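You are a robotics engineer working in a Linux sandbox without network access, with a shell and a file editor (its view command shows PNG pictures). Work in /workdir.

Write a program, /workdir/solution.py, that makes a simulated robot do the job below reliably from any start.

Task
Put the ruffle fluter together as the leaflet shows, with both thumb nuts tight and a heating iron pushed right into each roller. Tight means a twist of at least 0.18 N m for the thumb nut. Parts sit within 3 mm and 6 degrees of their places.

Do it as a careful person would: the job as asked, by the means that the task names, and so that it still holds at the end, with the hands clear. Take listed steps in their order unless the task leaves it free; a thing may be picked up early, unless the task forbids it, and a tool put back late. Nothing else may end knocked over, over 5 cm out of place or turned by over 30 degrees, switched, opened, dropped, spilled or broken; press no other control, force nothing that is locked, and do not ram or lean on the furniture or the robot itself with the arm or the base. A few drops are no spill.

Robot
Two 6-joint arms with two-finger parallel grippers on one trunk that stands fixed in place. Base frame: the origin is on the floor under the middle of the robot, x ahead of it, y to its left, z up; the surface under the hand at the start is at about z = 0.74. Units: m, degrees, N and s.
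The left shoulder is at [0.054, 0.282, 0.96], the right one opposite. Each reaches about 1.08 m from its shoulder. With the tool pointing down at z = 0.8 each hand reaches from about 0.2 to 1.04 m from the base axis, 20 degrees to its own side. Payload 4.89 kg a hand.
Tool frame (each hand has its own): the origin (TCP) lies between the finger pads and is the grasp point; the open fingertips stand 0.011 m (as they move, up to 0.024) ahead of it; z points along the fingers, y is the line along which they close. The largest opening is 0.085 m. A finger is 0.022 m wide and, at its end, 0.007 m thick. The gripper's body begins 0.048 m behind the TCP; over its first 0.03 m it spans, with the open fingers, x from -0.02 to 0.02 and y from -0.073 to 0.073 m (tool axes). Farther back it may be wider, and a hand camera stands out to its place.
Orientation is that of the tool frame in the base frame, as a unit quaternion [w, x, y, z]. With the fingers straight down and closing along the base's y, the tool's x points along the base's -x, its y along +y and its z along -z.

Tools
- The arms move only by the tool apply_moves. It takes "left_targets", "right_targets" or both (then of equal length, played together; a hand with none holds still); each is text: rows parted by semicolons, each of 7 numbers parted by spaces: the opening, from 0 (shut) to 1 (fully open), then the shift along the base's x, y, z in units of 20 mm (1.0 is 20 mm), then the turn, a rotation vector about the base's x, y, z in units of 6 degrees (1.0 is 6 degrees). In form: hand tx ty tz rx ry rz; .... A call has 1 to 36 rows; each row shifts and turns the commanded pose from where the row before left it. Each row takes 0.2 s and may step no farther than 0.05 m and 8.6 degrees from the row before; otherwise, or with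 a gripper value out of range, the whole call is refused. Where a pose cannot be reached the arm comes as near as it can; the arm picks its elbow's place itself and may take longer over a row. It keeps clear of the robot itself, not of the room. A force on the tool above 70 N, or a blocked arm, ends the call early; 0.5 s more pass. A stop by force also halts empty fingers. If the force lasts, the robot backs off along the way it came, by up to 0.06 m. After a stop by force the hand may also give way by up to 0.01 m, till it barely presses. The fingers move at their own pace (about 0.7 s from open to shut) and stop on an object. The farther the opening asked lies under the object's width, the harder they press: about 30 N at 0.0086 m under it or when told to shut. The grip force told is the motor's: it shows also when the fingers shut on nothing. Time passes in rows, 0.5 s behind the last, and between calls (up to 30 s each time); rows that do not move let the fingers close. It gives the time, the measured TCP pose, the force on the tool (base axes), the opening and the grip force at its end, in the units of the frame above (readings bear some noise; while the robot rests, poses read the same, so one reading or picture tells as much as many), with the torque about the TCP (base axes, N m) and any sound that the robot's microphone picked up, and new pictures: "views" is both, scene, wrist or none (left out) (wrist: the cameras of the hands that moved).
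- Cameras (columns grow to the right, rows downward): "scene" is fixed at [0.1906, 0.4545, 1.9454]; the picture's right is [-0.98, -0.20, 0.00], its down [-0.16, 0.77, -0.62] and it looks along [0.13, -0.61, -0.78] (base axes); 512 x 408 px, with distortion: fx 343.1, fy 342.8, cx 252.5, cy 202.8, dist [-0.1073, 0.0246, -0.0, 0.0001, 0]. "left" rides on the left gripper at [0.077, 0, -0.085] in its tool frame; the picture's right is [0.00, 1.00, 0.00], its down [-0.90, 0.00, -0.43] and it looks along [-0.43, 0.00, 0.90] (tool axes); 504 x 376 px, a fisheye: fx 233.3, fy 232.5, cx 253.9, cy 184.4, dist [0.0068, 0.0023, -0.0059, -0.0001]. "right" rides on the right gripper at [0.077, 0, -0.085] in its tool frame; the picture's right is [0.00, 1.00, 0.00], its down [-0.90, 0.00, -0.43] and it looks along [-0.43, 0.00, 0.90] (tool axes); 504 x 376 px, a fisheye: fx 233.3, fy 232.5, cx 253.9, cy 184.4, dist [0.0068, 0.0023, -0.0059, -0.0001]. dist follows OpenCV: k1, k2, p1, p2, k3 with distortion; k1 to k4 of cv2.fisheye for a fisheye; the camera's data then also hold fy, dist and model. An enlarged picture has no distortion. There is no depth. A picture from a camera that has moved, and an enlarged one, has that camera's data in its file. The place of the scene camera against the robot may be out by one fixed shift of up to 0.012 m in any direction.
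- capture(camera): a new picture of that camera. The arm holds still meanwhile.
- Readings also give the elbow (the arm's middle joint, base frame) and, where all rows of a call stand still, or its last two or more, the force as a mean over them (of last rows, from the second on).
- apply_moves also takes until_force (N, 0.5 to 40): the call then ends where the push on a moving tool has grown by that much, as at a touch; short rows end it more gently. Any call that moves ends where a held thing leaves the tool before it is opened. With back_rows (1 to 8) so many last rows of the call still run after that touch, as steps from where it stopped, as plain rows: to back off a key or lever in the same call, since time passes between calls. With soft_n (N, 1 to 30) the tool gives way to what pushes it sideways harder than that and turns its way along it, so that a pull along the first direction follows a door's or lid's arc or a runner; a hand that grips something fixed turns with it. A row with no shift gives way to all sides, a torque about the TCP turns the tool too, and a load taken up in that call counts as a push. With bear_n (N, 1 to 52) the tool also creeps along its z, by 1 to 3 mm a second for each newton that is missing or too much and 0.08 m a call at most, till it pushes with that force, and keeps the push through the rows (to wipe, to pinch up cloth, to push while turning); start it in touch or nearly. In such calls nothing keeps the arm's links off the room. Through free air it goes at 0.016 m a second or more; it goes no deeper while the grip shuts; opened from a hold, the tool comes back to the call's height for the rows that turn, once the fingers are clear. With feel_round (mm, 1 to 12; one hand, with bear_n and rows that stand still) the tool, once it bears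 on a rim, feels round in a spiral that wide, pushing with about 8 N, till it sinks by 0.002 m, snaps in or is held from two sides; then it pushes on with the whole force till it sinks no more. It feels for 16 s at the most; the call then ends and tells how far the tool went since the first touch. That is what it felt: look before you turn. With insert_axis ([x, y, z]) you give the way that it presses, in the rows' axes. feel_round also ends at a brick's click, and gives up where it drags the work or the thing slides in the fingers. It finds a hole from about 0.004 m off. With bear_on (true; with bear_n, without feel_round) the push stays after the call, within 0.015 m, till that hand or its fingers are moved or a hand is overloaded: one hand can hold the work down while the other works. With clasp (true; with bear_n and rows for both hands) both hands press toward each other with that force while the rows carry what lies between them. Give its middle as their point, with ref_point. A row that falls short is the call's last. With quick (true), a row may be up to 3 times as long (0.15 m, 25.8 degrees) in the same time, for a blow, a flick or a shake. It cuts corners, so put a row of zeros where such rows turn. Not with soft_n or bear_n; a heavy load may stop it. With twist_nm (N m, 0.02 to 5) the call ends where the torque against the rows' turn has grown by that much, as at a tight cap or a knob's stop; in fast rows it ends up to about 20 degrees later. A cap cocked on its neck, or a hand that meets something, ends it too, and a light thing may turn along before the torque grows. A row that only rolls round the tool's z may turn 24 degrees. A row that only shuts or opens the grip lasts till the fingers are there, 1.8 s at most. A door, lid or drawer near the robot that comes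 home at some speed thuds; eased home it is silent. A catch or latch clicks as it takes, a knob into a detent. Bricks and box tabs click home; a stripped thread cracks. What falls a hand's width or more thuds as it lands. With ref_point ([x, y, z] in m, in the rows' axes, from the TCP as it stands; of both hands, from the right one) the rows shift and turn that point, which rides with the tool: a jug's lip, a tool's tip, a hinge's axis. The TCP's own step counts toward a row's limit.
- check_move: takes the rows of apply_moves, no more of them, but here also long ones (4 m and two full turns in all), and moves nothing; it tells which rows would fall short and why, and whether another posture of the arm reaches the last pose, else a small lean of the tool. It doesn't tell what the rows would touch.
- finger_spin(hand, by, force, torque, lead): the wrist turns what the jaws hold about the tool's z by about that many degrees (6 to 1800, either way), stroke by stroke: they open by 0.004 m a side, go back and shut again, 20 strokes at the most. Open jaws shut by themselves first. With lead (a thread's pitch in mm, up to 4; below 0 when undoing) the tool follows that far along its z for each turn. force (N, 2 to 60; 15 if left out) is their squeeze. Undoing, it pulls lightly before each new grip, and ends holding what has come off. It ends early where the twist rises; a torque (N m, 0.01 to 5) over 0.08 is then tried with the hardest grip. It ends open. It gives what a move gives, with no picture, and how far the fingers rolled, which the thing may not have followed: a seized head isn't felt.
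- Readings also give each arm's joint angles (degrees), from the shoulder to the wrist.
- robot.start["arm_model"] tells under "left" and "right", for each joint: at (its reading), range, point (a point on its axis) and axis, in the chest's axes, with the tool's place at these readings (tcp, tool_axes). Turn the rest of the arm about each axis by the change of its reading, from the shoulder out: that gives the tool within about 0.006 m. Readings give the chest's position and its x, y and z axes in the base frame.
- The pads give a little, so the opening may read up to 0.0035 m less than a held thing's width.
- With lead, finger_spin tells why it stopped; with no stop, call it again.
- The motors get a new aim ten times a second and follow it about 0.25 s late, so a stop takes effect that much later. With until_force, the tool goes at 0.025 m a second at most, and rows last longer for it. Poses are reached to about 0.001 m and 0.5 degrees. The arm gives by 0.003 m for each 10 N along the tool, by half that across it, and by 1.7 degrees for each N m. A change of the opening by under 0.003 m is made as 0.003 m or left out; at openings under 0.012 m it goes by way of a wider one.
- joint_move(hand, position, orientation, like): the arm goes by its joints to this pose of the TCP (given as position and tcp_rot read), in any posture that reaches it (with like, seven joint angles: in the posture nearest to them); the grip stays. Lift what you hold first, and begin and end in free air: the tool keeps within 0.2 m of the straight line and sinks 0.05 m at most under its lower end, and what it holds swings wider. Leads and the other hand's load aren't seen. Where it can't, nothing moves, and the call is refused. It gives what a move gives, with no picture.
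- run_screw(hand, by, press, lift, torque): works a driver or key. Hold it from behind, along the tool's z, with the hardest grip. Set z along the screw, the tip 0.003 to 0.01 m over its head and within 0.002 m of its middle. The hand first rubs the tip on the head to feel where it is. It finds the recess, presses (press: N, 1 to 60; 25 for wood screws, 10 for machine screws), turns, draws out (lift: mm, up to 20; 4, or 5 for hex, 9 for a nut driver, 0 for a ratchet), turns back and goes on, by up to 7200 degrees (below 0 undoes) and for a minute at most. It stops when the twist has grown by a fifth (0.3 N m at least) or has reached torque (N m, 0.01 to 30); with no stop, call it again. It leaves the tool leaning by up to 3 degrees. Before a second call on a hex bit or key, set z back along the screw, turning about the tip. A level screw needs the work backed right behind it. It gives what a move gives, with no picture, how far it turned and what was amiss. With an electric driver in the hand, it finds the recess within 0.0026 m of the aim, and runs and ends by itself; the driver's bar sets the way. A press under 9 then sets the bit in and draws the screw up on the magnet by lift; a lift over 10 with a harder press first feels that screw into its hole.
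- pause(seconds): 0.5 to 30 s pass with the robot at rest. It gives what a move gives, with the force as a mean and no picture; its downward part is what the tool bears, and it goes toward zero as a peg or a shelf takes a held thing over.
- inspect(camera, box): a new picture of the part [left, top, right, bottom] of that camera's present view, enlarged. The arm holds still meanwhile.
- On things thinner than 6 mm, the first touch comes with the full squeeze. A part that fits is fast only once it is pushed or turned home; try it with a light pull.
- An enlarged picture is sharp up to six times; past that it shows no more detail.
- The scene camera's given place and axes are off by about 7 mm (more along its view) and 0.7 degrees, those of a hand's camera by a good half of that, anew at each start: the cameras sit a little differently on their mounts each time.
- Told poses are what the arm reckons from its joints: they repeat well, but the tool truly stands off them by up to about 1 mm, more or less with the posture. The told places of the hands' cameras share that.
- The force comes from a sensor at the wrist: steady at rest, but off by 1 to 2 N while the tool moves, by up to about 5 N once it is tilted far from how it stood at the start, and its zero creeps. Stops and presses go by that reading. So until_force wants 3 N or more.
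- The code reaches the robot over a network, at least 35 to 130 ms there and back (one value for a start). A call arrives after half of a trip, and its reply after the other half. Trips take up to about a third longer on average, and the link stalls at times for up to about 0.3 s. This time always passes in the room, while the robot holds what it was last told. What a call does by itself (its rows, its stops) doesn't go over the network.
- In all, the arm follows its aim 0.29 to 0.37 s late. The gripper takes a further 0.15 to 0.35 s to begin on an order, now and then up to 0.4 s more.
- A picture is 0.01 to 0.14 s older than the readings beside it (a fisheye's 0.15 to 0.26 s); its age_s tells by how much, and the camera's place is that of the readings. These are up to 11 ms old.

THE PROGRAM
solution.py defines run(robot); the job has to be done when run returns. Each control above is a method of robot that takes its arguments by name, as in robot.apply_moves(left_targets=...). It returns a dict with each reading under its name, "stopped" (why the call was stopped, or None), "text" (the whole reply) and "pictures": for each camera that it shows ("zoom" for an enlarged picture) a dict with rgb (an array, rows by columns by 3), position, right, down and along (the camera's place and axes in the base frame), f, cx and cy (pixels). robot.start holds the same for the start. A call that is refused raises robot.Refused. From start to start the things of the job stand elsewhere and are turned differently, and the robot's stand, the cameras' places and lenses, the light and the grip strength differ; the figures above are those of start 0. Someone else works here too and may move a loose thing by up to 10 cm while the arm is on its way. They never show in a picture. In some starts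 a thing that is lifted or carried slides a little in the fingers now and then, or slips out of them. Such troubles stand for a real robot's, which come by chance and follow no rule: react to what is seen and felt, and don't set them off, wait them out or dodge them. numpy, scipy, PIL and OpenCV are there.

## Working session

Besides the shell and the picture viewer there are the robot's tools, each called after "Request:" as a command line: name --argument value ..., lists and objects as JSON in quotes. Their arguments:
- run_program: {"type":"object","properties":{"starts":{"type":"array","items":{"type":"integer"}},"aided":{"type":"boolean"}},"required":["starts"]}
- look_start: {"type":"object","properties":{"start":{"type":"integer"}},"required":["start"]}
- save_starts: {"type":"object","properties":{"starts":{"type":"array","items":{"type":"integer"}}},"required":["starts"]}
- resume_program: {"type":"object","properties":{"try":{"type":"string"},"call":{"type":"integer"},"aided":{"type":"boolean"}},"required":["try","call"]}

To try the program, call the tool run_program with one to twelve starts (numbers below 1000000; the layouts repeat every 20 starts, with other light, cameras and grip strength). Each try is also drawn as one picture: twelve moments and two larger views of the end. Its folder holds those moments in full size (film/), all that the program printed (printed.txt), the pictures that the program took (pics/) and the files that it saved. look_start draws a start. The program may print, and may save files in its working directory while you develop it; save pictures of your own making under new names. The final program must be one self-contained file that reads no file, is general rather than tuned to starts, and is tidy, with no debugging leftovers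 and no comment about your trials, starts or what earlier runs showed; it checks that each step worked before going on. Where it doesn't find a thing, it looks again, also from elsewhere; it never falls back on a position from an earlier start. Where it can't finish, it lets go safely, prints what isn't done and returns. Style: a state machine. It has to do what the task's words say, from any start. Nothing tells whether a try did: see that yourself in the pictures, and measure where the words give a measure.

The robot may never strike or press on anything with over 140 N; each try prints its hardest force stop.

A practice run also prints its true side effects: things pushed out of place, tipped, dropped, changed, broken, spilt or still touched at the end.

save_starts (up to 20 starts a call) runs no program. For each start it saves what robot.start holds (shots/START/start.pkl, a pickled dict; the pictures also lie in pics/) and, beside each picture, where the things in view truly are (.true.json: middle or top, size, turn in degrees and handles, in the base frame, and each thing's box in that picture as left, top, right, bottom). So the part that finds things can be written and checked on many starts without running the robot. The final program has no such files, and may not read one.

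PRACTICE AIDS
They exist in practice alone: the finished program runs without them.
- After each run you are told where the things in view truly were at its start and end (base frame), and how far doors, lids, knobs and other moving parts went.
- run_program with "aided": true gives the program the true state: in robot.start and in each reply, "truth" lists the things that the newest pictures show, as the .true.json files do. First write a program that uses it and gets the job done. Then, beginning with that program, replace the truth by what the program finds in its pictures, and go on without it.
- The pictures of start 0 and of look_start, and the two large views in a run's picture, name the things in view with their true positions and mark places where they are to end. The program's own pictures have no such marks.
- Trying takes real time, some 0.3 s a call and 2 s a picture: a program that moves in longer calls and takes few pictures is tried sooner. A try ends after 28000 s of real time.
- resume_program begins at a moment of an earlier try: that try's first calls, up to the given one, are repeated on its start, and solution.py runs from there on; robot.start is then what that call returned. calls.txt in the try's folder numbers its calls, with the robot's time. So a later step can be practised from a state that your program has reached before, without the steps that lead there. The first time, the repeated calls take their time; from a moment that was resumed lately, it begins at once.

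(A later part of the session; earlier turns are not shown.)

```bash
cd /workdir; cat src/f_scene.py src/ff_survey.py
```

```text
# ---------------------------------------------------------------- what is on the table

@dataclass(eq=False)
class Thing:
    kind: Kind
    pose: np.ndarray
    quality: float = 1.0    # how well the pictures bore it out

    @property
    def body(self):
        return self.kind.shape, self.pose

    @property
    def middle(self):
        return carry(self.pose, self.kind.shape.middle)

    @property
    def hull(self):
        return carry(self.pose, self.kind.shape.hull)

    def distance(self, other, most):
        return separation(*self.body, *other.body, most)


class Ground:
    """A map of the table: where it is free, and how high the unknown things on it may stand."""

    CORNER, CELLS, CELL = np.array([0.2, -0.62]), (200, 250), 5 * MM
    STEEPNESS = (1.75, 3.5)

    def __init__(self, views, level, bodies, earlier=None):
        self.level = level
        steps = np.moveaxis(np.indices(self.CELLS), 0, -1)
        self.places = np.dstack([self.CORNER + steps * self.CELL, np.full(self.CELLS, level)])
        seen, bare, explained = np.zeros((3, *self.CELLS), np.uint8)
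        for view in views:
            pixels = view.project(self.places)
            inside = view.inside(pixels)
            columns, rows = np.round(pixels[inside]).astype(int).T
            seen[inside] |= 1 - view.silhouette([view.gripper], 6)[rows, columns]
            bare[inside] |= view.bare(level)[rows, columns]
            explained[inside] |= view.silhouette(bodies, 10)[rows, columns]
        if earlier:
            bare |= earlier.free & (seen == 0)
        free = cv2.morphologyEx(bare | explained, cv2.MORPH_CLOSE, np.ones((2, 2), np.uint8))
        pieces = cv2.connectedComponents(cv2.morphologyEx(free, cv2.MORPH_OPEN, disc(1)), connectivity=4)[1]
        self.free = pieces == np.bincount(pieces[pieces > 0], minlength=2).argmax()
        self.depths = distance_transform_edt(~self.free, self.CELL)
        table = self.places[self.free & (bare > 0)]
        rise = distance_transform_edt(~self.free, np.multiply(self.STEEPNESS, self.CELL))
        on_or_beyond = self.outline(np.vstack([table, table + X]))
        self.heights = np.where(on_or_beyond & ~self.free, np.minimum(rise + 5 * MM, 0.24), 0)

    def cells(self, points):
        cells = np.round((points[:, :2] - self.CORNER) / self.CELL).astype(np.int32)
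        return np.clip(cells, 0, np.subtract(self.CELLS, 1)).astype(np.int32)

    def outline(self, points):
        """The cells within the convex hull of the points."""
        hull = cv2.convexHull(np.ascontiguousarray(self.cells(points)[:, ::-1]))
        return cv2.fillConvexPoly(np.zeros(self.CELLS, np.uint8), hull, 1) > 0

    def depth(self, point):
        """How far a point is from where the table is free."""
        return self.depths[tuple(self.cells(point[None])[0])]

    def clearance(self, points):
        """The table's level is well known, so that a small gap to it counts for more."""
        heights = self.heights[tuple(self.cells(points).T)]
        above = points[:, 2] - self.level
        return np.where(heights > 0, (above - heights) / 2, 2 * above).min()


class Scene:
    """What is known of the table and the things on it."""

    def __init__(self):
        self.frame = self.rack = self.ground = self.workplace = None
        self.steps, self.loose, self.fitted = leaflet_steps(), [], {}

    @property
    def undone(self):
        return [step for step in self.steps if step not in self.fitted]

    def lacks(self, kind):
        """Whether fewer parts of the kind are known than are still needed."""
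        return sum(thing.kind is kind for thing in self.loose) < sum(step.kind is kind for step in self.undone)

    def in_fluter(self, thing):
        """The thing's pose in the fluter's axes."""
        return inverse(self.frame.pose) @ thing.pose

    def on_the_way(self, step):
        """The loose parts that are in the step's place or on their way into it."""
        return [thing for thing in self.loose if thing.kind is step.kind
                and any(variant.is_under_way(self.in_fluter(thing)) for variant in step.variants())]

    def has_room(self, thing):
        """Whether no known thing takes up the same place. An iron may lie in a roller's bore."""
        core = carry(thing.pose, (thing.kind.shape.ribs + thing.kind.shape.middle) / 2)
        passed = (RACK, CRANK, PLAIN) if thing.kind is IRON else (RACK,)
        return all(other.kind.shape.distance(carry(inverse(other.pose), core), MM) > -2 * MM
                   and other.distance(thing, MM) > -4 * MM for other in self.things() if other.kind not in passed)

    @property
    def level(self):
        return self.frame.pose[2, 3] if self.frame else 0.74

    def things(self, without=None):
        return [thing for thing in (self.frame, self.rack, *self.fitted.values(), *self.loose)
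                if thing and thing is not without]

    def bodies(self, without=None):
        return [thing.body for thing in self.things(without)]

    def clearance(self, bodies, most, without=None):
        """The bodies' least distance from anything, if it is under `most`."""
        room = most
        for shape, pose in bodies if self.ground else ():
            room = min(room, self.ground.clearance(carry(pose, shape.ribs)))
            for other in self.bodies(without):
                if room > 0:
                    room = min(room, separation(shape, pose, *other, room))
        return room

    def free_spots(self, thing):
        """Spots on the table for the thing, among the other parts; the roomy and near ones first.
        Gives for each the ways (direction up, pose) in which the thing fits there."""
        kind, ground, free = thing.kind, self.ground, self.ground.free.copy()
        for other in self.things(without=thing):
            free &= ~ground.outline(other.hull)
        room = distance_transform_edt(free, ground.CELL)
        off_frame = np.linalg.norm(ground.places - self.frame.middle, axis=2)
        merit = (np.minimum(room - kind.shape.radius, 0.06) + 0.3 * np.minimum(off_frame, 0.2)
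                 - 0.05 * np.linalg.norm(ground.places - thing.middle, axis=2)
                 - 0.3 * np.maximum(np.linalg.norm(ground.places - (0.58, 0, self.level), axis=2), 0.2))
        left = self.workplace & (room > 25 * MM)
        while left.any():
            spot = ground.places[left][merit[left].argmax()]
            left &= np.linalg.norm(ground.places - spot, axis=2) > 0.08
            ways = [(up, kind.lying(up, self.level, spot, yaw)) for up in kind.ups for yaw in range(0, 360, 45)]
            ways = [way for way in ways if room[tuple(ground.cells(carry(way[1], kind.shape.ribs)).T)].min() > 12 * MM]
            if ways:
                yield ways


class Hands:
    """The two arms. Only one of them is out over the table at a time."""

    def __init__(self, robot, scene):
        self.arms = [Arm(robot, side) for side in ("right", "left")]
        self.scene = scene

    def route(self, arm, goal, load):
        """Up, across and down, no higher than is needed to pass over everything."""
        def clear(pose):
            bodies = arm.bodies(pose, max(arm.opening, arm.asked)) + [(shape, pose @ grasp) for shape, grasp in load]
            return self.scene.clearance(bodies, 0.02) > 0.014

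        def raised(pose):
            return next((above for above in (moved(pose, up * Z) for up in np.arange(0, 0.25, 0.012)) if clear(above)), pose)

        distance, angle = gap(arm.pose, goal)
        if distance < 0.012 and angle < 10:
            return [goal]
        ends = raised(arm.pose), raised(goal)
        for height in self.scene.level + np.arange(0.07, 0.37, 0.02):
            start, end = (at_height(pose, max(height, pose[2, 3])) for pose in ends)
            if all(clear(pose) for pose in arm.way(start, end, 0.02)):
                break
        return [start, end, goal]

    def travel(self, arm, goal, load=()):
        """Takes the hand to the goal. Its load is a list of shapes with their poses in the tool's axes."""
        for other in self.arms:
            if other is not arm:
                self.park(other)
        arm.go(*self.route(arm, goal, load))

    def park(self, arm):
        if gap(arm.pose, arm.home)[0] > 0.02:
            arm.go(*self.route(arm, arm.home, ()))

    def look(self, arm, points, margin, without=None):
        view = arm.look(points, margin)
        view.hiders = [view.gripper, *self.scene.bodies(without)]
        return view

    def can_stand(self, arm, pose):
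        return arm.slack(pose) > 0.01 and self.scene.clearance(arm.bodies(pose, FULL_OPENING), 0.03) > 0.025

    def look_from(self, stands, point, radius, without=None):
        """A picture from the first of the stands (arm, tool pose) that is within reach and clear."""
        for arm, pose in stands:
            if self.can_stand(arm, pose):
                self.travel(arm, pose)
                return self.look(arm, point, radius, without)
        raise Trouble("there is no place to look from")

    def look_about(self, arms, point, radius, distance, slant, azimuth):
        """A picture from that side (see Arm.viewpoint), or from as near to it as a hand gets."""
        changes = sorted(itertools.product(range(len(arms)), (0, 1, 2), range(0, 61 - slant, 5), (1, 0.7, 0.4, 0)),
                         key=lambda c: 20 * c[0] + 12 * c[1] + c[2] + abs(azimuth) * (1 - c[3]) / 2)
        return self.look_from(((arms[k], arms[k].viewpoint(point, distance + 0.04 * farther, slant + more, azimuth * share))
                               for k, farther, more, share in changes), point, radius)

    def nearest_first(self, point):
        """The arms, the one that has the shorter way to the point first."""
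        return sorted(self.arms, key=lambda arm: np.linalg.norm(arm.pose[:3, 3] - point))

    def looks_at(self, thing, distance, margin, ways):
        """Pictures from different sides, first from that which shows most of the thing and of where it
        is along those ways."""
        shape, others = thing.kind.shape, self.scene.bodies(without=thing)
        stands = []
        for (rank, arm), slant, azimuth in itertools.product(enumerate(self.nearest_first(thing.middle)),
                                                             (5, 20, 35, 50), range(-120, 121, 30)):
            pose = arm.viewpoint(thing.middle, distance, slant, azimuth)
            eye = arm.camera(pose)[:3, 3]
            points = carry(thing.pose, shape.outline(carry(inverse(thing.pose), eye))[0])[::3]
            shown = (~hidden(points, eye, others)).sum()
            across = np.linalg.norm(np.cross(unit(eye - thing.middle), ways), axis=1).prod()
            stands.append((shown * across * 0.75 ** rank * (1 - abs(azimuth) / 900), arm, pose))
        stands, middle = [stand[1:] for stand in sorted(stands, key=lambda stand: -stand[0])], thing.middle
        while True:
            view = self.look_from(stands, middle, shape.radius + margin, without=thing)
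            yield view
            stands = [(arm, pose) for arm, pose in stands
                      if angle_between(arm.camera(pose)[:3, 3] - middle, view.eye - middle) > 30]


# ---------------------------------------------------------------- finding the parts

FLAT = (3, 3, 0, 0, 0, 6)    # leeway of a thing whose height and tilt are known
LYING = (3, 3, 0.5, 0.3, 0.3, 6)
ANYHOW = (4, 4, 8, 8, 8, 8)
MAYBE, LIKELY, SURE = 0.42, 0.5, 0.7    # quality of a find


def all_yaws(kind, up, rough):
    if kind is NUT and up[2]:
        return [0]
    return np.arange(0, 360, np.degrees(2.2 * rough / kind.shape.radius))


def likeliest(things):
    return max(things, key=lambda thing: thing.quality)


def rated(views, kind, fit):
    """The fit as a thing. Its quality tells of its edges, its colour and how much of it shows."""
    shown = views[0].inside(views[0].project(carry(fit.pose, kind.shape.ribs))).mean()
    quality = 0.65 * fit.share + 0.35 * np.mean([view.stands_out(kind, fit.pose) for view in views])
    return Thing(kind, fit.pose, quality * min(1, 0.55 + shown / 2))


def find(views, kind, *arguments, **options):
    return likeliest(rated(views, kind, fit) for fit in fits_from(views, kind.shape, *arguments, **options))


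def in_fingers(view, shape, pose, tool, doubt):
    """Fits a held part, which may have sunk or turned between the pads. One picture tells little of
    depth, so that a slide is believed only if it fits better by `doubt`, and a level one by twice that."""
    closing, pads = tool[:3, 1], carry(tool, (0, 0, 0.015))
    level = unit(np.cross(Z, closing))
    down, step = np.cross(level, closing), np.degrees(2 * MM / np.linalg.norm(carry(pose, shape.hull) - pads, axis=1).max())
    pivot = {"axes": np.column_stack([level, closing, down]), "centre": pads}
    starts = [moved(pose, aside * MM * closing) for aside in (-1.6, -0.8, 0, 0.8, 1.6)]
    pose = best_fit([view], shape, starts, (0, 0.5, 0, 1, 0, 1), rough=MM, **pivot).pose
    fit = best_fit([view], shape, [pose], (0, 0.5, 3, 1, 5, 1), rough=0.7 * MM, **pivot)
    for shifts, gain in (([0], doubt), ((-6, -3, 0, 3, 6), 2 * doubt)):
        starts = [moved(swung(pose, pads, closing, k * step), (x * level + z * down) * MM)
                  for k in range(-7, 8) for x in shifts for z in range(-4, 11, 2)]
        if fit.share + gain < 0.92:
            other = best_fit([view], shape, starts, (max(shifts), 0.5, 3, 1, 5, 1), rough=MM, tries=6, **pivot)
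            fit = other if other.share > fit.share + gain else fit
    return fit


def either_way(views, thing, leeway, slide=8 * MM):
    """Fits a thing anew where it lies, or turned over if that fits clearly better."""
    kind = thing.kind
    others = [flip for flip in flips(kind.shape.middle) if all(gap(flip, twin)[1] > 1 for twin in kind.twins)]
    same, *turned = (best_fit(views, kind.shape, [thing.pose @ flip], leeway, slide) for flip in [np.eye(4), *others])
    return best([same, *(fit for fit in turned if fit.merit > same.merit + 12)])


def shaken(views, thing):
    """Tries starts all round a thing's pose, as long as that gives a better one."""
    step = np.degrees(3 * MM / thing.kind.shape.radius)
    for _ in range(3):
        middle, across = thing.middle, np.cross(Z, thing.pose[:3, 0]) + 1e-6
        starts = [moved(swung(swung(thing.pose, middle, across, pitch * step), middle, Z, yaw * step), up * 4 * MM * Z)
                  for yaw in range(-2, 3) for pitch in range(-2, 3) for up in (-1, 0, 1)]
        last, thing = thing, likeliest([thing, find(views, thing.kind, starts, ANYHOW, 6 * MM, tries=8)])
        if thing.quality < last.quality + 0.02:
            break
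    return thing


def with_crank(views, roller):
    """The roller as the crank roller, if a crank shows at one of its ends."""
    for view in views:
        view.hiders.append(roller.body)
    starts = [roller.pose @ end @ spin for end in END_FOR_END for spin in all_round(X, 6)]
    crank = find(views, CRANK_ARM, starts, (1, 1, 1, 4, 1, 1), axes=roller.pose[:3, :3], tries=6)
    for view in views:
        view.hiders.pop()
    if crank.quality < MAYBE:
        return roller
    start = min(starts, key=lambda pose: gap(pose, crank.pose)[1])
    return Thing(CRANK, refine(views, CRANK.shape, start, (1, 1, 1, 4, 1, 1), 2 * MM, start[:3, :3]), roller.quality)


def search(view, kind, level, ups, known=(), ground=None):
    """Fits the kind, lying on that level, to each patch of its colour and about its size."""
    shape = kind.shape
    narrow, wide, long = np.sort(shape.size)
    slender, rough = long > 2 * wide, max(1.5 * MM, shape.radius / 25)
    for middle, direction, length, width in view.patches(kind.tints, level + shape.size[2] / 2, 2 * long, known):
        if length < 0.45 * long or width < 0.3 * narrow or ground and ground.depth(middle) > wide / 2 + 15 * MM:
            continue
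        lengthwise = direction + np.array([[0, -3, 3], [180, 177, 183]])
        yield likeliest(find([view], kind, [kind.lying(up, level, middle, yaw) for yaw in yaws],
                             LYING, abs(length - long) / 2 + 0.25 * wide, rough) for up in ups
                        for yaws in (lengthwise if slender and length > 1.8 * width else [all_yaws(kind, up, rough)]))


class Surveyor:
    """Looks over the table and enters what it finds in the scene."""

    # Each round looks from other places: the shift of the tiles, the slant and the azimuth.
    ROUNDS = (((0, 0), 5, 0), ((-0.06, 0.07), 15, 45), ((0.05, -0.07), 15, -45))

    def __init__(self, hands):
        self.hands, self.scene = hands, hands.scene
        self.rounds = 0

    def survey(self):
        """Finds all loose parts anew."""
        scene, again = self.scene, self.scene.workplace is not None
        views = self.take_tiles()
        if not scene.frame:
            self.measure_frame(views)
        scene.loose = []
        scene.ground = Ground(views, scene.level, scene.bodies(), scene.ground)
        kinds = (CRANK, PLAIN, YOKE, FEED, IRON, NUT, HALF, DOUBLE, BUFFER)
        for kind in kinds:
            self.take_in(kind, self.lying_as_usual(views, kind), trusted=kind not in (CRANK, PLAIN, IRON))
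        self.find_rack(views)
        if again and any(map(scene.lacks, kinds)):
            frame_views = self.circle_frame(self.hands.nearest_first(scene.frame.middle)[0])
            for kind in kinds:
                self.take_in(kind, self.fallen(views + frame_views, frame_views, kind))
        scene.ground = Ground(views, scene.level, scene.bodies(), scene.ground)
        if not again:
            scene.workplace = scene.ground.outline(np.vstack([thing.hull for thing in scene.things()]))

    def seek(self, kind, point):
        """Looks round a point for a part that has left it."""
        scene, point = self.scene, np.array([*point[:2], self.scene.level + 0.02])
        arms, frame_views = self.hands.nearest_first(point), []
        views = [self.hands.look_about(arms, point, 0.15, 0.38, *side) for side in ((5, 0), (25, 60), (25, -60))]
        self.take_in(kind, self.lying_as_usual(views, kind))
        if scene.lacks(kind) and np.linalg.norm(point - scene.frame.middle) < 0.2:
            frame_views = self.circle_frame(arms[0])
        self.take_in(kind, self.fallen(views + frame_views, frame_views, kind))

    def take_tiles(self):
        (dx, dy), slant, azimuth = self.ROUNDS[self.rounds % len(self.ROUNDS)]
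        self.rounds += 1
        views = []
        for arm, rows in zip(self.hands.arms, ((-0.31, -0.07), (0.41, 0.17))):
            own = []
            for x, y in (*((x, rows[0]) for x in (0.43, 0.67, 0.91)), *((x, rows[1]) for x in (0.91, 0.67, 0.43))):
                point = np.array([x + dx, y + dy, self.scene.level + 0.01])
                own.append(self.hands.look_about([arm], point, 0.15, 0.4, slant, azimuth))
            if arm.sight.table_colour is None:
                arm.sight.learn_colour(own)
            views += own
        return views

    def circle_frame(self, arm):
        sides = (0.26, 25, 90), (0.28, 5, 45), (0.26, 42, 0), (0.28, 5, -45), (0.26, 25, -90)
        return [self.hands.look_about([arm], self.scene.frame.middle, 0.115, *side) for side in sides]

    def measure_frame(self, views):
        """Finds the frame, and by it how each camera sits on its hand."""
        scene = self.scene
        found = [thing for view in views for thing in search(view, FRAME, scene.level, [Z])]
        if not found:
            raise Trouble("the frame is not to be seen")
        try:
            rough = likeliest(found).pose
            scene.frame = Thing(FRAME, shift(*rough[:2, 3], scene.level) @ turn(Z, heading(rough[:3, 0])))
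            scene.ground = Ground(views, scene.level, scene.bodies())
            poses = {}
            for arm in self.hands.nearest_first(scene.frame.middle):
                close_views = self.circle_frame(arm)
                for view in close_views:
                    view.hiders = [view.gripper]
                poses[arm] = calibrate(close_views, scene.frame.pose)
            scene.frame = Thing(FRAME, between(*poses.values(), 0.5))
            for arm, pose in poses.items():
                arm.sight.offset = (scene.frame.pose - pose)[:3, 3]
        except Trouble:
            scene.frame = None
            raise

    def on_levels(self, views, kind, levels, any_way_up=False):
        """What may be a part of that kind that lies so high above the table, the best first."""
        scene, kind, found = self.scene, PLAIN if kind is CRANK else kind, []
        ups = kind.ups if any_way_up else kind.ups[:kind.usual]
        alike = [thing.body for thing in scene.things() if set(thing.kind.tints) & set(kind.tints)]
        for view, level in itertools.product(views, levels):
            view.hiders = [view.gripper, *scene.bodies()]
            found += search(view, kind, scene.level + level * MM, ups, alike, scene.ground)
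        return sorted(found, key=lambda thing: -thing.quality)

    def lying_as_usual(self, views, kind):
        yield from self.on_levels(views, kind, [{IRON: 27, PLAIN: 15, CRANK: 15}.get(kind, 0)])

    def fallen(self, views, frame_views, kind):
        """What may be a part that is stuck on the way to its place, or lies any way up on the table or the plate."""
        scene, tilt = self.scene, np.degrees(5 * MM / kind.shape.radius)
        for view in frame_views:
            view.hiders = [view.gripper, *scene.bodies()]
        for step in [step for step in scene.undone if step.kind is kind][:2] if frame_views else ():
            starts = [scene.frame.pose @ swung(pose, carry(pose, kind.shape.middle), axis, k * tilt)
                      for pose in map(step.before, np.arange(0, step.lead_in, 4 * MM))
                      for axis, k in ((X, 0), *itertools.product((X, Y, Z), (-2, -1, 1, 2)))]
            yield find(frame_views, PLAIN if kind is CRANK else kind, starts, ANYHOW, rough=2 * MM, tries=8)
        yield from self.on_levels(views, kind, (0, 12), any_way_up=True)

    def take_in(self, kind, guesses, trusted=False):
        """Enters the guesses that prove true, until no part of the kind is lacking. Only a clear and
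        trusted find goes without a closer look."""
        scene, refuted = self.scene, []
        for guess in guesses if scene.lacks(kind) else ():
            if guess.quality < MAYBE or not scene.has_room(guess) or any(guess.distance(other, MM) < 0 for other in refuted):
                continue
            thing = guess if trusted and guess.quality > SURE else self.examine(guess)
            if thing.quality > LIKELY and scene.has_room(thing) and scene.lacks(thing.kind):
                scene.loose.append(thing)
            else:
                refuted.append(guess)
            if not scene.lacks(kind) or len(refuted) > 3:
                break

    def examine(self, guess):
        """Measures a thing close up, from above and from its side."""
        kind, level, middle = guess.kind, self.scene.level, guess.middle
        shape, slender = kind.shape, kind in (PLAIN, IRON)
        views = [next(self.hands.looks_at(guess, 0.2 + shape.radius / 2, 0.045 if slender else 0.02, ways))
                 for ways in ([X, Y] * 3, [Z] + [guess.pose[:3, 0]] * 3 * slender)]
        found = [find(views, kind, [guess.pose], ANYHOW, 6 * MM)]
        if slender:
            flat = likeliest(find(views[:1], kind, [swung(guess.pose, middle, Z, end + yaw) for yaw in np.arange(-9, 10, 1.5)],
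                                  (4, 4, 8, 0, 0, 4), 20 * MM, 2 * MM, tries=4) for end in (0, 180))
            middle, across = flat.middle, np.cross(Z, flat.pose[:3, 0])
            starts = [moved(swung(flat.pose, middle, across, pitch), (level + height * MM - middle[2]) * Z)
                      for height in range(5, 52, 4) for pitch in range(-12, 13, 3)]
            found.append(find(views, kind, starts, ANYHOW, 12 * MM, 2 * MM, tries=5))
        else:
            found += [find(views, kind, [kind.lying(up, level + z, middle, yaw) for yaw in all_yaws(kind, up, 1.5 * MM)
                                         for z in (0, 12 * MM)], ANYHOW, 10 * MM) for up in kind.ups]
        thing = shaken(views, rated(views, kind, either_way(views, likeliest(found), ANYHOW)))
        return with_crank(views, thing) if kind is PLAIN else thing

    def find_rack(self, views):
        """The rack has the table's colour; it is sought under the things that lie up in the air."""
        scene, starts = self.scene, [self.scene.rack.pose] if self.scene.rack else []
        for thing in scene.loose:
            if thing.kind in (PLAIN, CRANK, IRON) and thing.pose[2, 3] > scene.level + 0.03:
                base = at_height(shift(*thing.pose[:3, 3]), scene.level) @ turn(Z, heading(thing.pose[:3, 0]))
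                slots = ((51, 52.3), (51, 97.5)) if thing.kind is IRON else ((0, 0), (0, -60))
                starts += [base @ shift(x * MM) @ end @ shift(y=-y * MM) for x, y in slots for end in END_FOR_END]
        if starts:
            middle = np.median([start[:3, 3] for start in starts], axis=0)
            near = sorted(views, key=lambda view: np.linalg.norm(view.project(middle) - view.centre))[:3]
            for view in near:
                view.hiders = [view.gripper, *scene.bodies(without=scene.rack)]
            scene.rack = Thing(RACK, best_fit(near, RACK.shape, starts, FLAT, 8 * MM, 2 * MM).pose)
```

```bash
cd /workdir; cat src/g_plan.py
```

```text
# ---------------------------------------------------------------- planning a move

HOVER = 35 * MM      # how far before a part the hand stops to look at it
LET_GO = 7 * MM      # how much the fingers open to let go
FREE_SPOT = "free spot"
IN_THE_OPEN = "in the open"


@dataclass
class Plan:
    arm: Arm
    thing: Thing
    grip: Grip
    opening: float      # of the fingers on their way to the part
    goal: Step
    stand_off: float    # how far before its place the part is let go
    cost: float


def tightness(grip, room, slack):
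    """The cost of little room round the hand and of little slack in the arm's reach. Shut fingers
    only ever feel their way, and may graze."""
    if room < (2 if grip.width else 0.2) * MM or slack < 4 * MM:
        return np.inf
    return 0.12 * max(0, 9 - room / MM) ** 2 + 0.08 * max(0, 40 - slack / MM)


class Planner:
    """Chooses a hand and a grip with which a part can be both taken and put in its place."""

    def __init__(self, hands):
        self.arms, self.scene = hands.arms, hands.scene

    def taking(self, arm, thing, grip):
        """The cost of taking the thing by that grip, and the opening with which to come."""
        tool = thing.pose @ grip.tool
        way_in = [tool @ shift(z=-back) for back in (0, HOVER / 2, HOVER)]
        way_out = [moved(tool, up * Z) for up in (0, 0.02, 0.045, 0.09)]
        slack = min(arm.slack(pose) for pose in way_in + way_out)
        if np.isinf(tightness(grip, 1, slack)):
            return np.inf, 0
        room = self.scene.clearance([body for pose in way_out for body in arm.bodies(pose, grip.width)], 9 * MM, thing)
        options = []
        for spare in (12 * MM, 7 * MM) if grip.width else (0,):
            bodies = [body for pose in way_in for body in arm.bodies(pose, grip.width + spare)]
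            own = not grip.width or separation(*bodies[0], *thing.body, 4 * MM) > 2.5 * MM
            options.append((tightness(grip, own * self.scene.clearance(bodies, room, thing), slack) + (spare < 0.01) * 1.5,
                            grip.width + spare))
        return min(options)

    def putting(self, arm, thing, grip, goal):
        """The cost of putting the thing in that place by that grip, and the stand-off at which to let go."""
        frame = self.scene.frame.pose
        tool, back = frame @ goal.place @ grip.tool, -frame[:3, :3] @ goal.way_in
        slack = min(arm.slack(pose) for pose in (tool, moved(tool, back * goal.lead_in + 0.05 * Z)))
        if goal.screwed:
            slack = min(slack, (100 - abs(arm.linkage(tool)[2])) * MM)
        offsets = [*np.arange(goal.lead_in, goal.may_slide + 2 * MM, -0.015), *np.arange(goal.may_slide, -MM / 2, -2 * MM)]
        options, room = [(np.inf, 0)], 9 * MM
        for offset in offsets:
            if np.isinf(tightness(grip, room, slack)):
                break
            pose = moved(tool, back * offset)
            bodies = [arm.bodies(pose, grip.width)[0], *arm.bodies(pose, grip.width and grip.width + LET_GO)]
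            room = self.scene.clearance(bodies, room, thing)
            if offset < goal.may_slide + MM / 2:
                options.append((tightness(grip, room, slack) + 0.2 * offset / MM, offset))
        return min(options)

    def plan(self, thing, goals, grips=None):
        """The cheapest way to bring the thing to one of the goals, or None."""
        grips = grips or thing.kind.grips
        tools = np.array([grip.tool for grip in grips])
        taken = thing.pose @ tools
        put = self.scene.frame.pose @ np.array([goal.place for goal in goals])[:, None] @ tools
        tilt_taken, tilt_put = (np.degrees(np.arccos(np.clip(-poses[..., 2, 2], -1, 1))) for poses in (taken, put))
        least = ((tilt_taken / 25) ** 2 + (tilt_put / 25) ** 2 + [grip.cost for grip in grips]
                 + np.array([[goal.cost] for goal in goals]))
        least[(np.maximum(tilt_taken, tilt_put) > 62) | (tilt_put > [[3 if goal.screwed else 90] for goal in goals])] = np.inf
        takings, puttings, chosen = {}, {}, None
        for g, k in zip(*np.unravel_index(np.argsort(least, axis=None), least.shape)):
            if least[g, k] >= (chosen.cost - 0.3 if chosen else np.inf):
                break
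            for arm in self.arms:
                if (arm, k) not in takings:
                    takings[arm, k] = self.taking(arm, thing, grips[k])
                cost, opening = takings[arm, k]
                cost += least[g, k]
                if cost < (chosen.cost if chosen else np.inf):
                    key = arm, grips[k].width, *np.round(put[g, k].ravel() / MM).astype(int)
                    if key not in puttings:
                        puttings[key] = self.putting(arm, thing, grips[k], goals[g])
                    extra, stand_off = puttings[key]
                    if cost + extra < (chosen.cost if chosen else np.inf):
                        chosen = Plan(arm, thing, grips[k], opening, goals[g], stand_off, cost + extra)
        return chosen

    def places_for(self, step, thing):
        """The ways in which the thing may go into the step's place. The crank may hang askew at first."""
        begun = [variant for variant in step.variants() if variant.is_under_way(self.scene.in_fluter(thing))]
        if step.kind is CRANK and not begun:
            return [replace(step, place=step.place @ turn(X, roll), cost=abs(roll)) for roll in range(-180, 180, 15)]
        return begun[:1] or step.variants()

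    def rests_for(self, thing, step=None):
        """For a few spots in turn, the ways to lay the thing there; cheapest are those that leave it the
        right way up for the step."""
        kind, to_frame = thing.kind, inverse(self.scene.frame.pose)
        wanted = [(step.place @ twin)[2, :3] for twin in kind.twins] if step else kind.ups[:kind.usual]
        spins = all_round(X) if kind in (PLAIN, IRON) else [np.eye(4)]
        for ways in itertools.islice(self.scene.free_spots(thing), 4):
            yield [Step(FREE_SPOT, kind, to_frame @ pose @ spin, 30 * MM, 2 * MM,
                        cost=min(angle_between(up, good) for good in wanted) / 3) for up, pose in ways for spin in spins]

    def rest_for_held(self, arm, thing, grip):
        """A place on the table for a part that is already held by that grip, or None."""
        for rests in self.rests_for(thing):
            tilts = [angle_between(-Z, (rest.place @ grip.tool)[:3, 2]) for rest in rests]
            costs = {rest: rest.cost + (tilt / 25) ** 2 + self.putting(arm, thing, grip, rest)[0]
                     for rest, tilt in zip(rests, tilts) if tilt < min(tilts) + 30}
            if np.isfinite(min(costs.values())):
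                return min(costs, key=costs.get)
        return None

    def set_aside(self, thing, step=None):
        return next(filter(None, (self.plan(thing, rests) for rests in self.rests_for(thing, step))), None)

    def with_fingertips(self, thing, goals):
        """A plan to move the thing by setting the shut fingers on its top."""
        hull, presses = thing.hull, []
        top = hull[hull[:, 2] > hull[:, 2].max() - 2 * MM].mean(0)
        leans = (0, 0), *itertools.product((12, 25, 40), range(0, 360, 45))
        for yaw, (lean, side) in itertools.product(range(0, 360, 30), leans):
            axes = tool_axes(yaw, np.radians(lean) * carry(turn(Z, side), X))
            place = top + lean / 4 * MM * Z - tip_reach(0) * axes[:, 2]
            presses.append(Grip(inverse(thing.pose) @ make_pose(axes, place), 0))
        return goals and self.plan(thing, [replace(goal, may_slide=0) for goal in goals], presses)

    def press_home(self, thing, step):
        """A plan to push a part down that has stuck in its fork."""
        goal = self.places_for(step, thing)[0]
        thing.pose = self.scene.frame.pose @ goal.before(goal.short_by(self.scene.in_fluter(thing)))
        return self.with_fingertips(thing, [goal])

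    def draw_out(self, thing):
        """A plan to drag a thing clear that is too hemmed in to be gripped."""
        def room(by):
            there = Thing(thing.kind, moved(thing.pose, by + 2 * MM * Z))
            return min(there.distance(other, 0.02) for other in scene.things(without=thing))

        scene, goals = self.scene, []
        for way in (carry(spin, 0.04 * X) for spin in all_round(Z, 30)):
            free = scene.ground.depth(thing.middle + way) == 0
            if free and min(room(share * way) for share in (0.1, 0.25, 0.5, 0.75, 1)) > min(room(0 * way), MM) - MM / 2:
                outward = np.linalg.norm((thing.middle + way - scene.frame.middle)[:2])
                goals.append(Step(IN_THE_OPEN, thing.kind, inverse(scene.frame.pose) @ moved(thing.pose, way), 30 * MM,
                                  cost=(0.3 - outward - room(way)) / (3 * MM)))
        return self.with_fingertips(thing, goals)

    def next_move(self, step):
        """The next move towards the step: the step itself, or what makes way for it."""
        def cheapest(plans):
            return min(filter(None, plans), key=lambda plan: plan.cost, default=None)

        scene = self.scene
        placed = Thing(step.kind, scene.frame.pose @ step.place)
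        at_place = [thing for thing in scene.loose if thing.distance(placed, 0.03) < 0.015]
        begun = scene.on_the_way(step)
        parts = (begun or [thing for thing in at_place if thing.kind is step.kind]
                 or [thing for thing in scene.loose if thing.kind is step.kind])
        if not parts:
            raise Trouble(f"no {step.kind.name} is to be seen")
        in_the_way = [thing for thing in at_place if thing.kind is not step.kind]
        neighbours = [other for other in scene.loose for part in parts
                      if other.kind is not step.kind and other.distance(part, 0.05) < 0.04]
        plan = (cheapest(map(self.set_aside, in_the_way)) or cheapest(map(self.draw_out, in_the_way))
                or cheapest(self.plan(part, self.places_for(step, part)) for part in parts)
                or cheapest(self.press_home(part, step) for part in begun if step.may_slide)
                or cheapest(self.set_aside(part, step) for part in parts)
                or cheapest(map(self.set_aside, neighbours)) or cheapest(map(self.draw_out, parts)))
        if not plan:
            raise Trouble(f"the {step.kind.name} cannot be taken where it lies")
        return plan
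```

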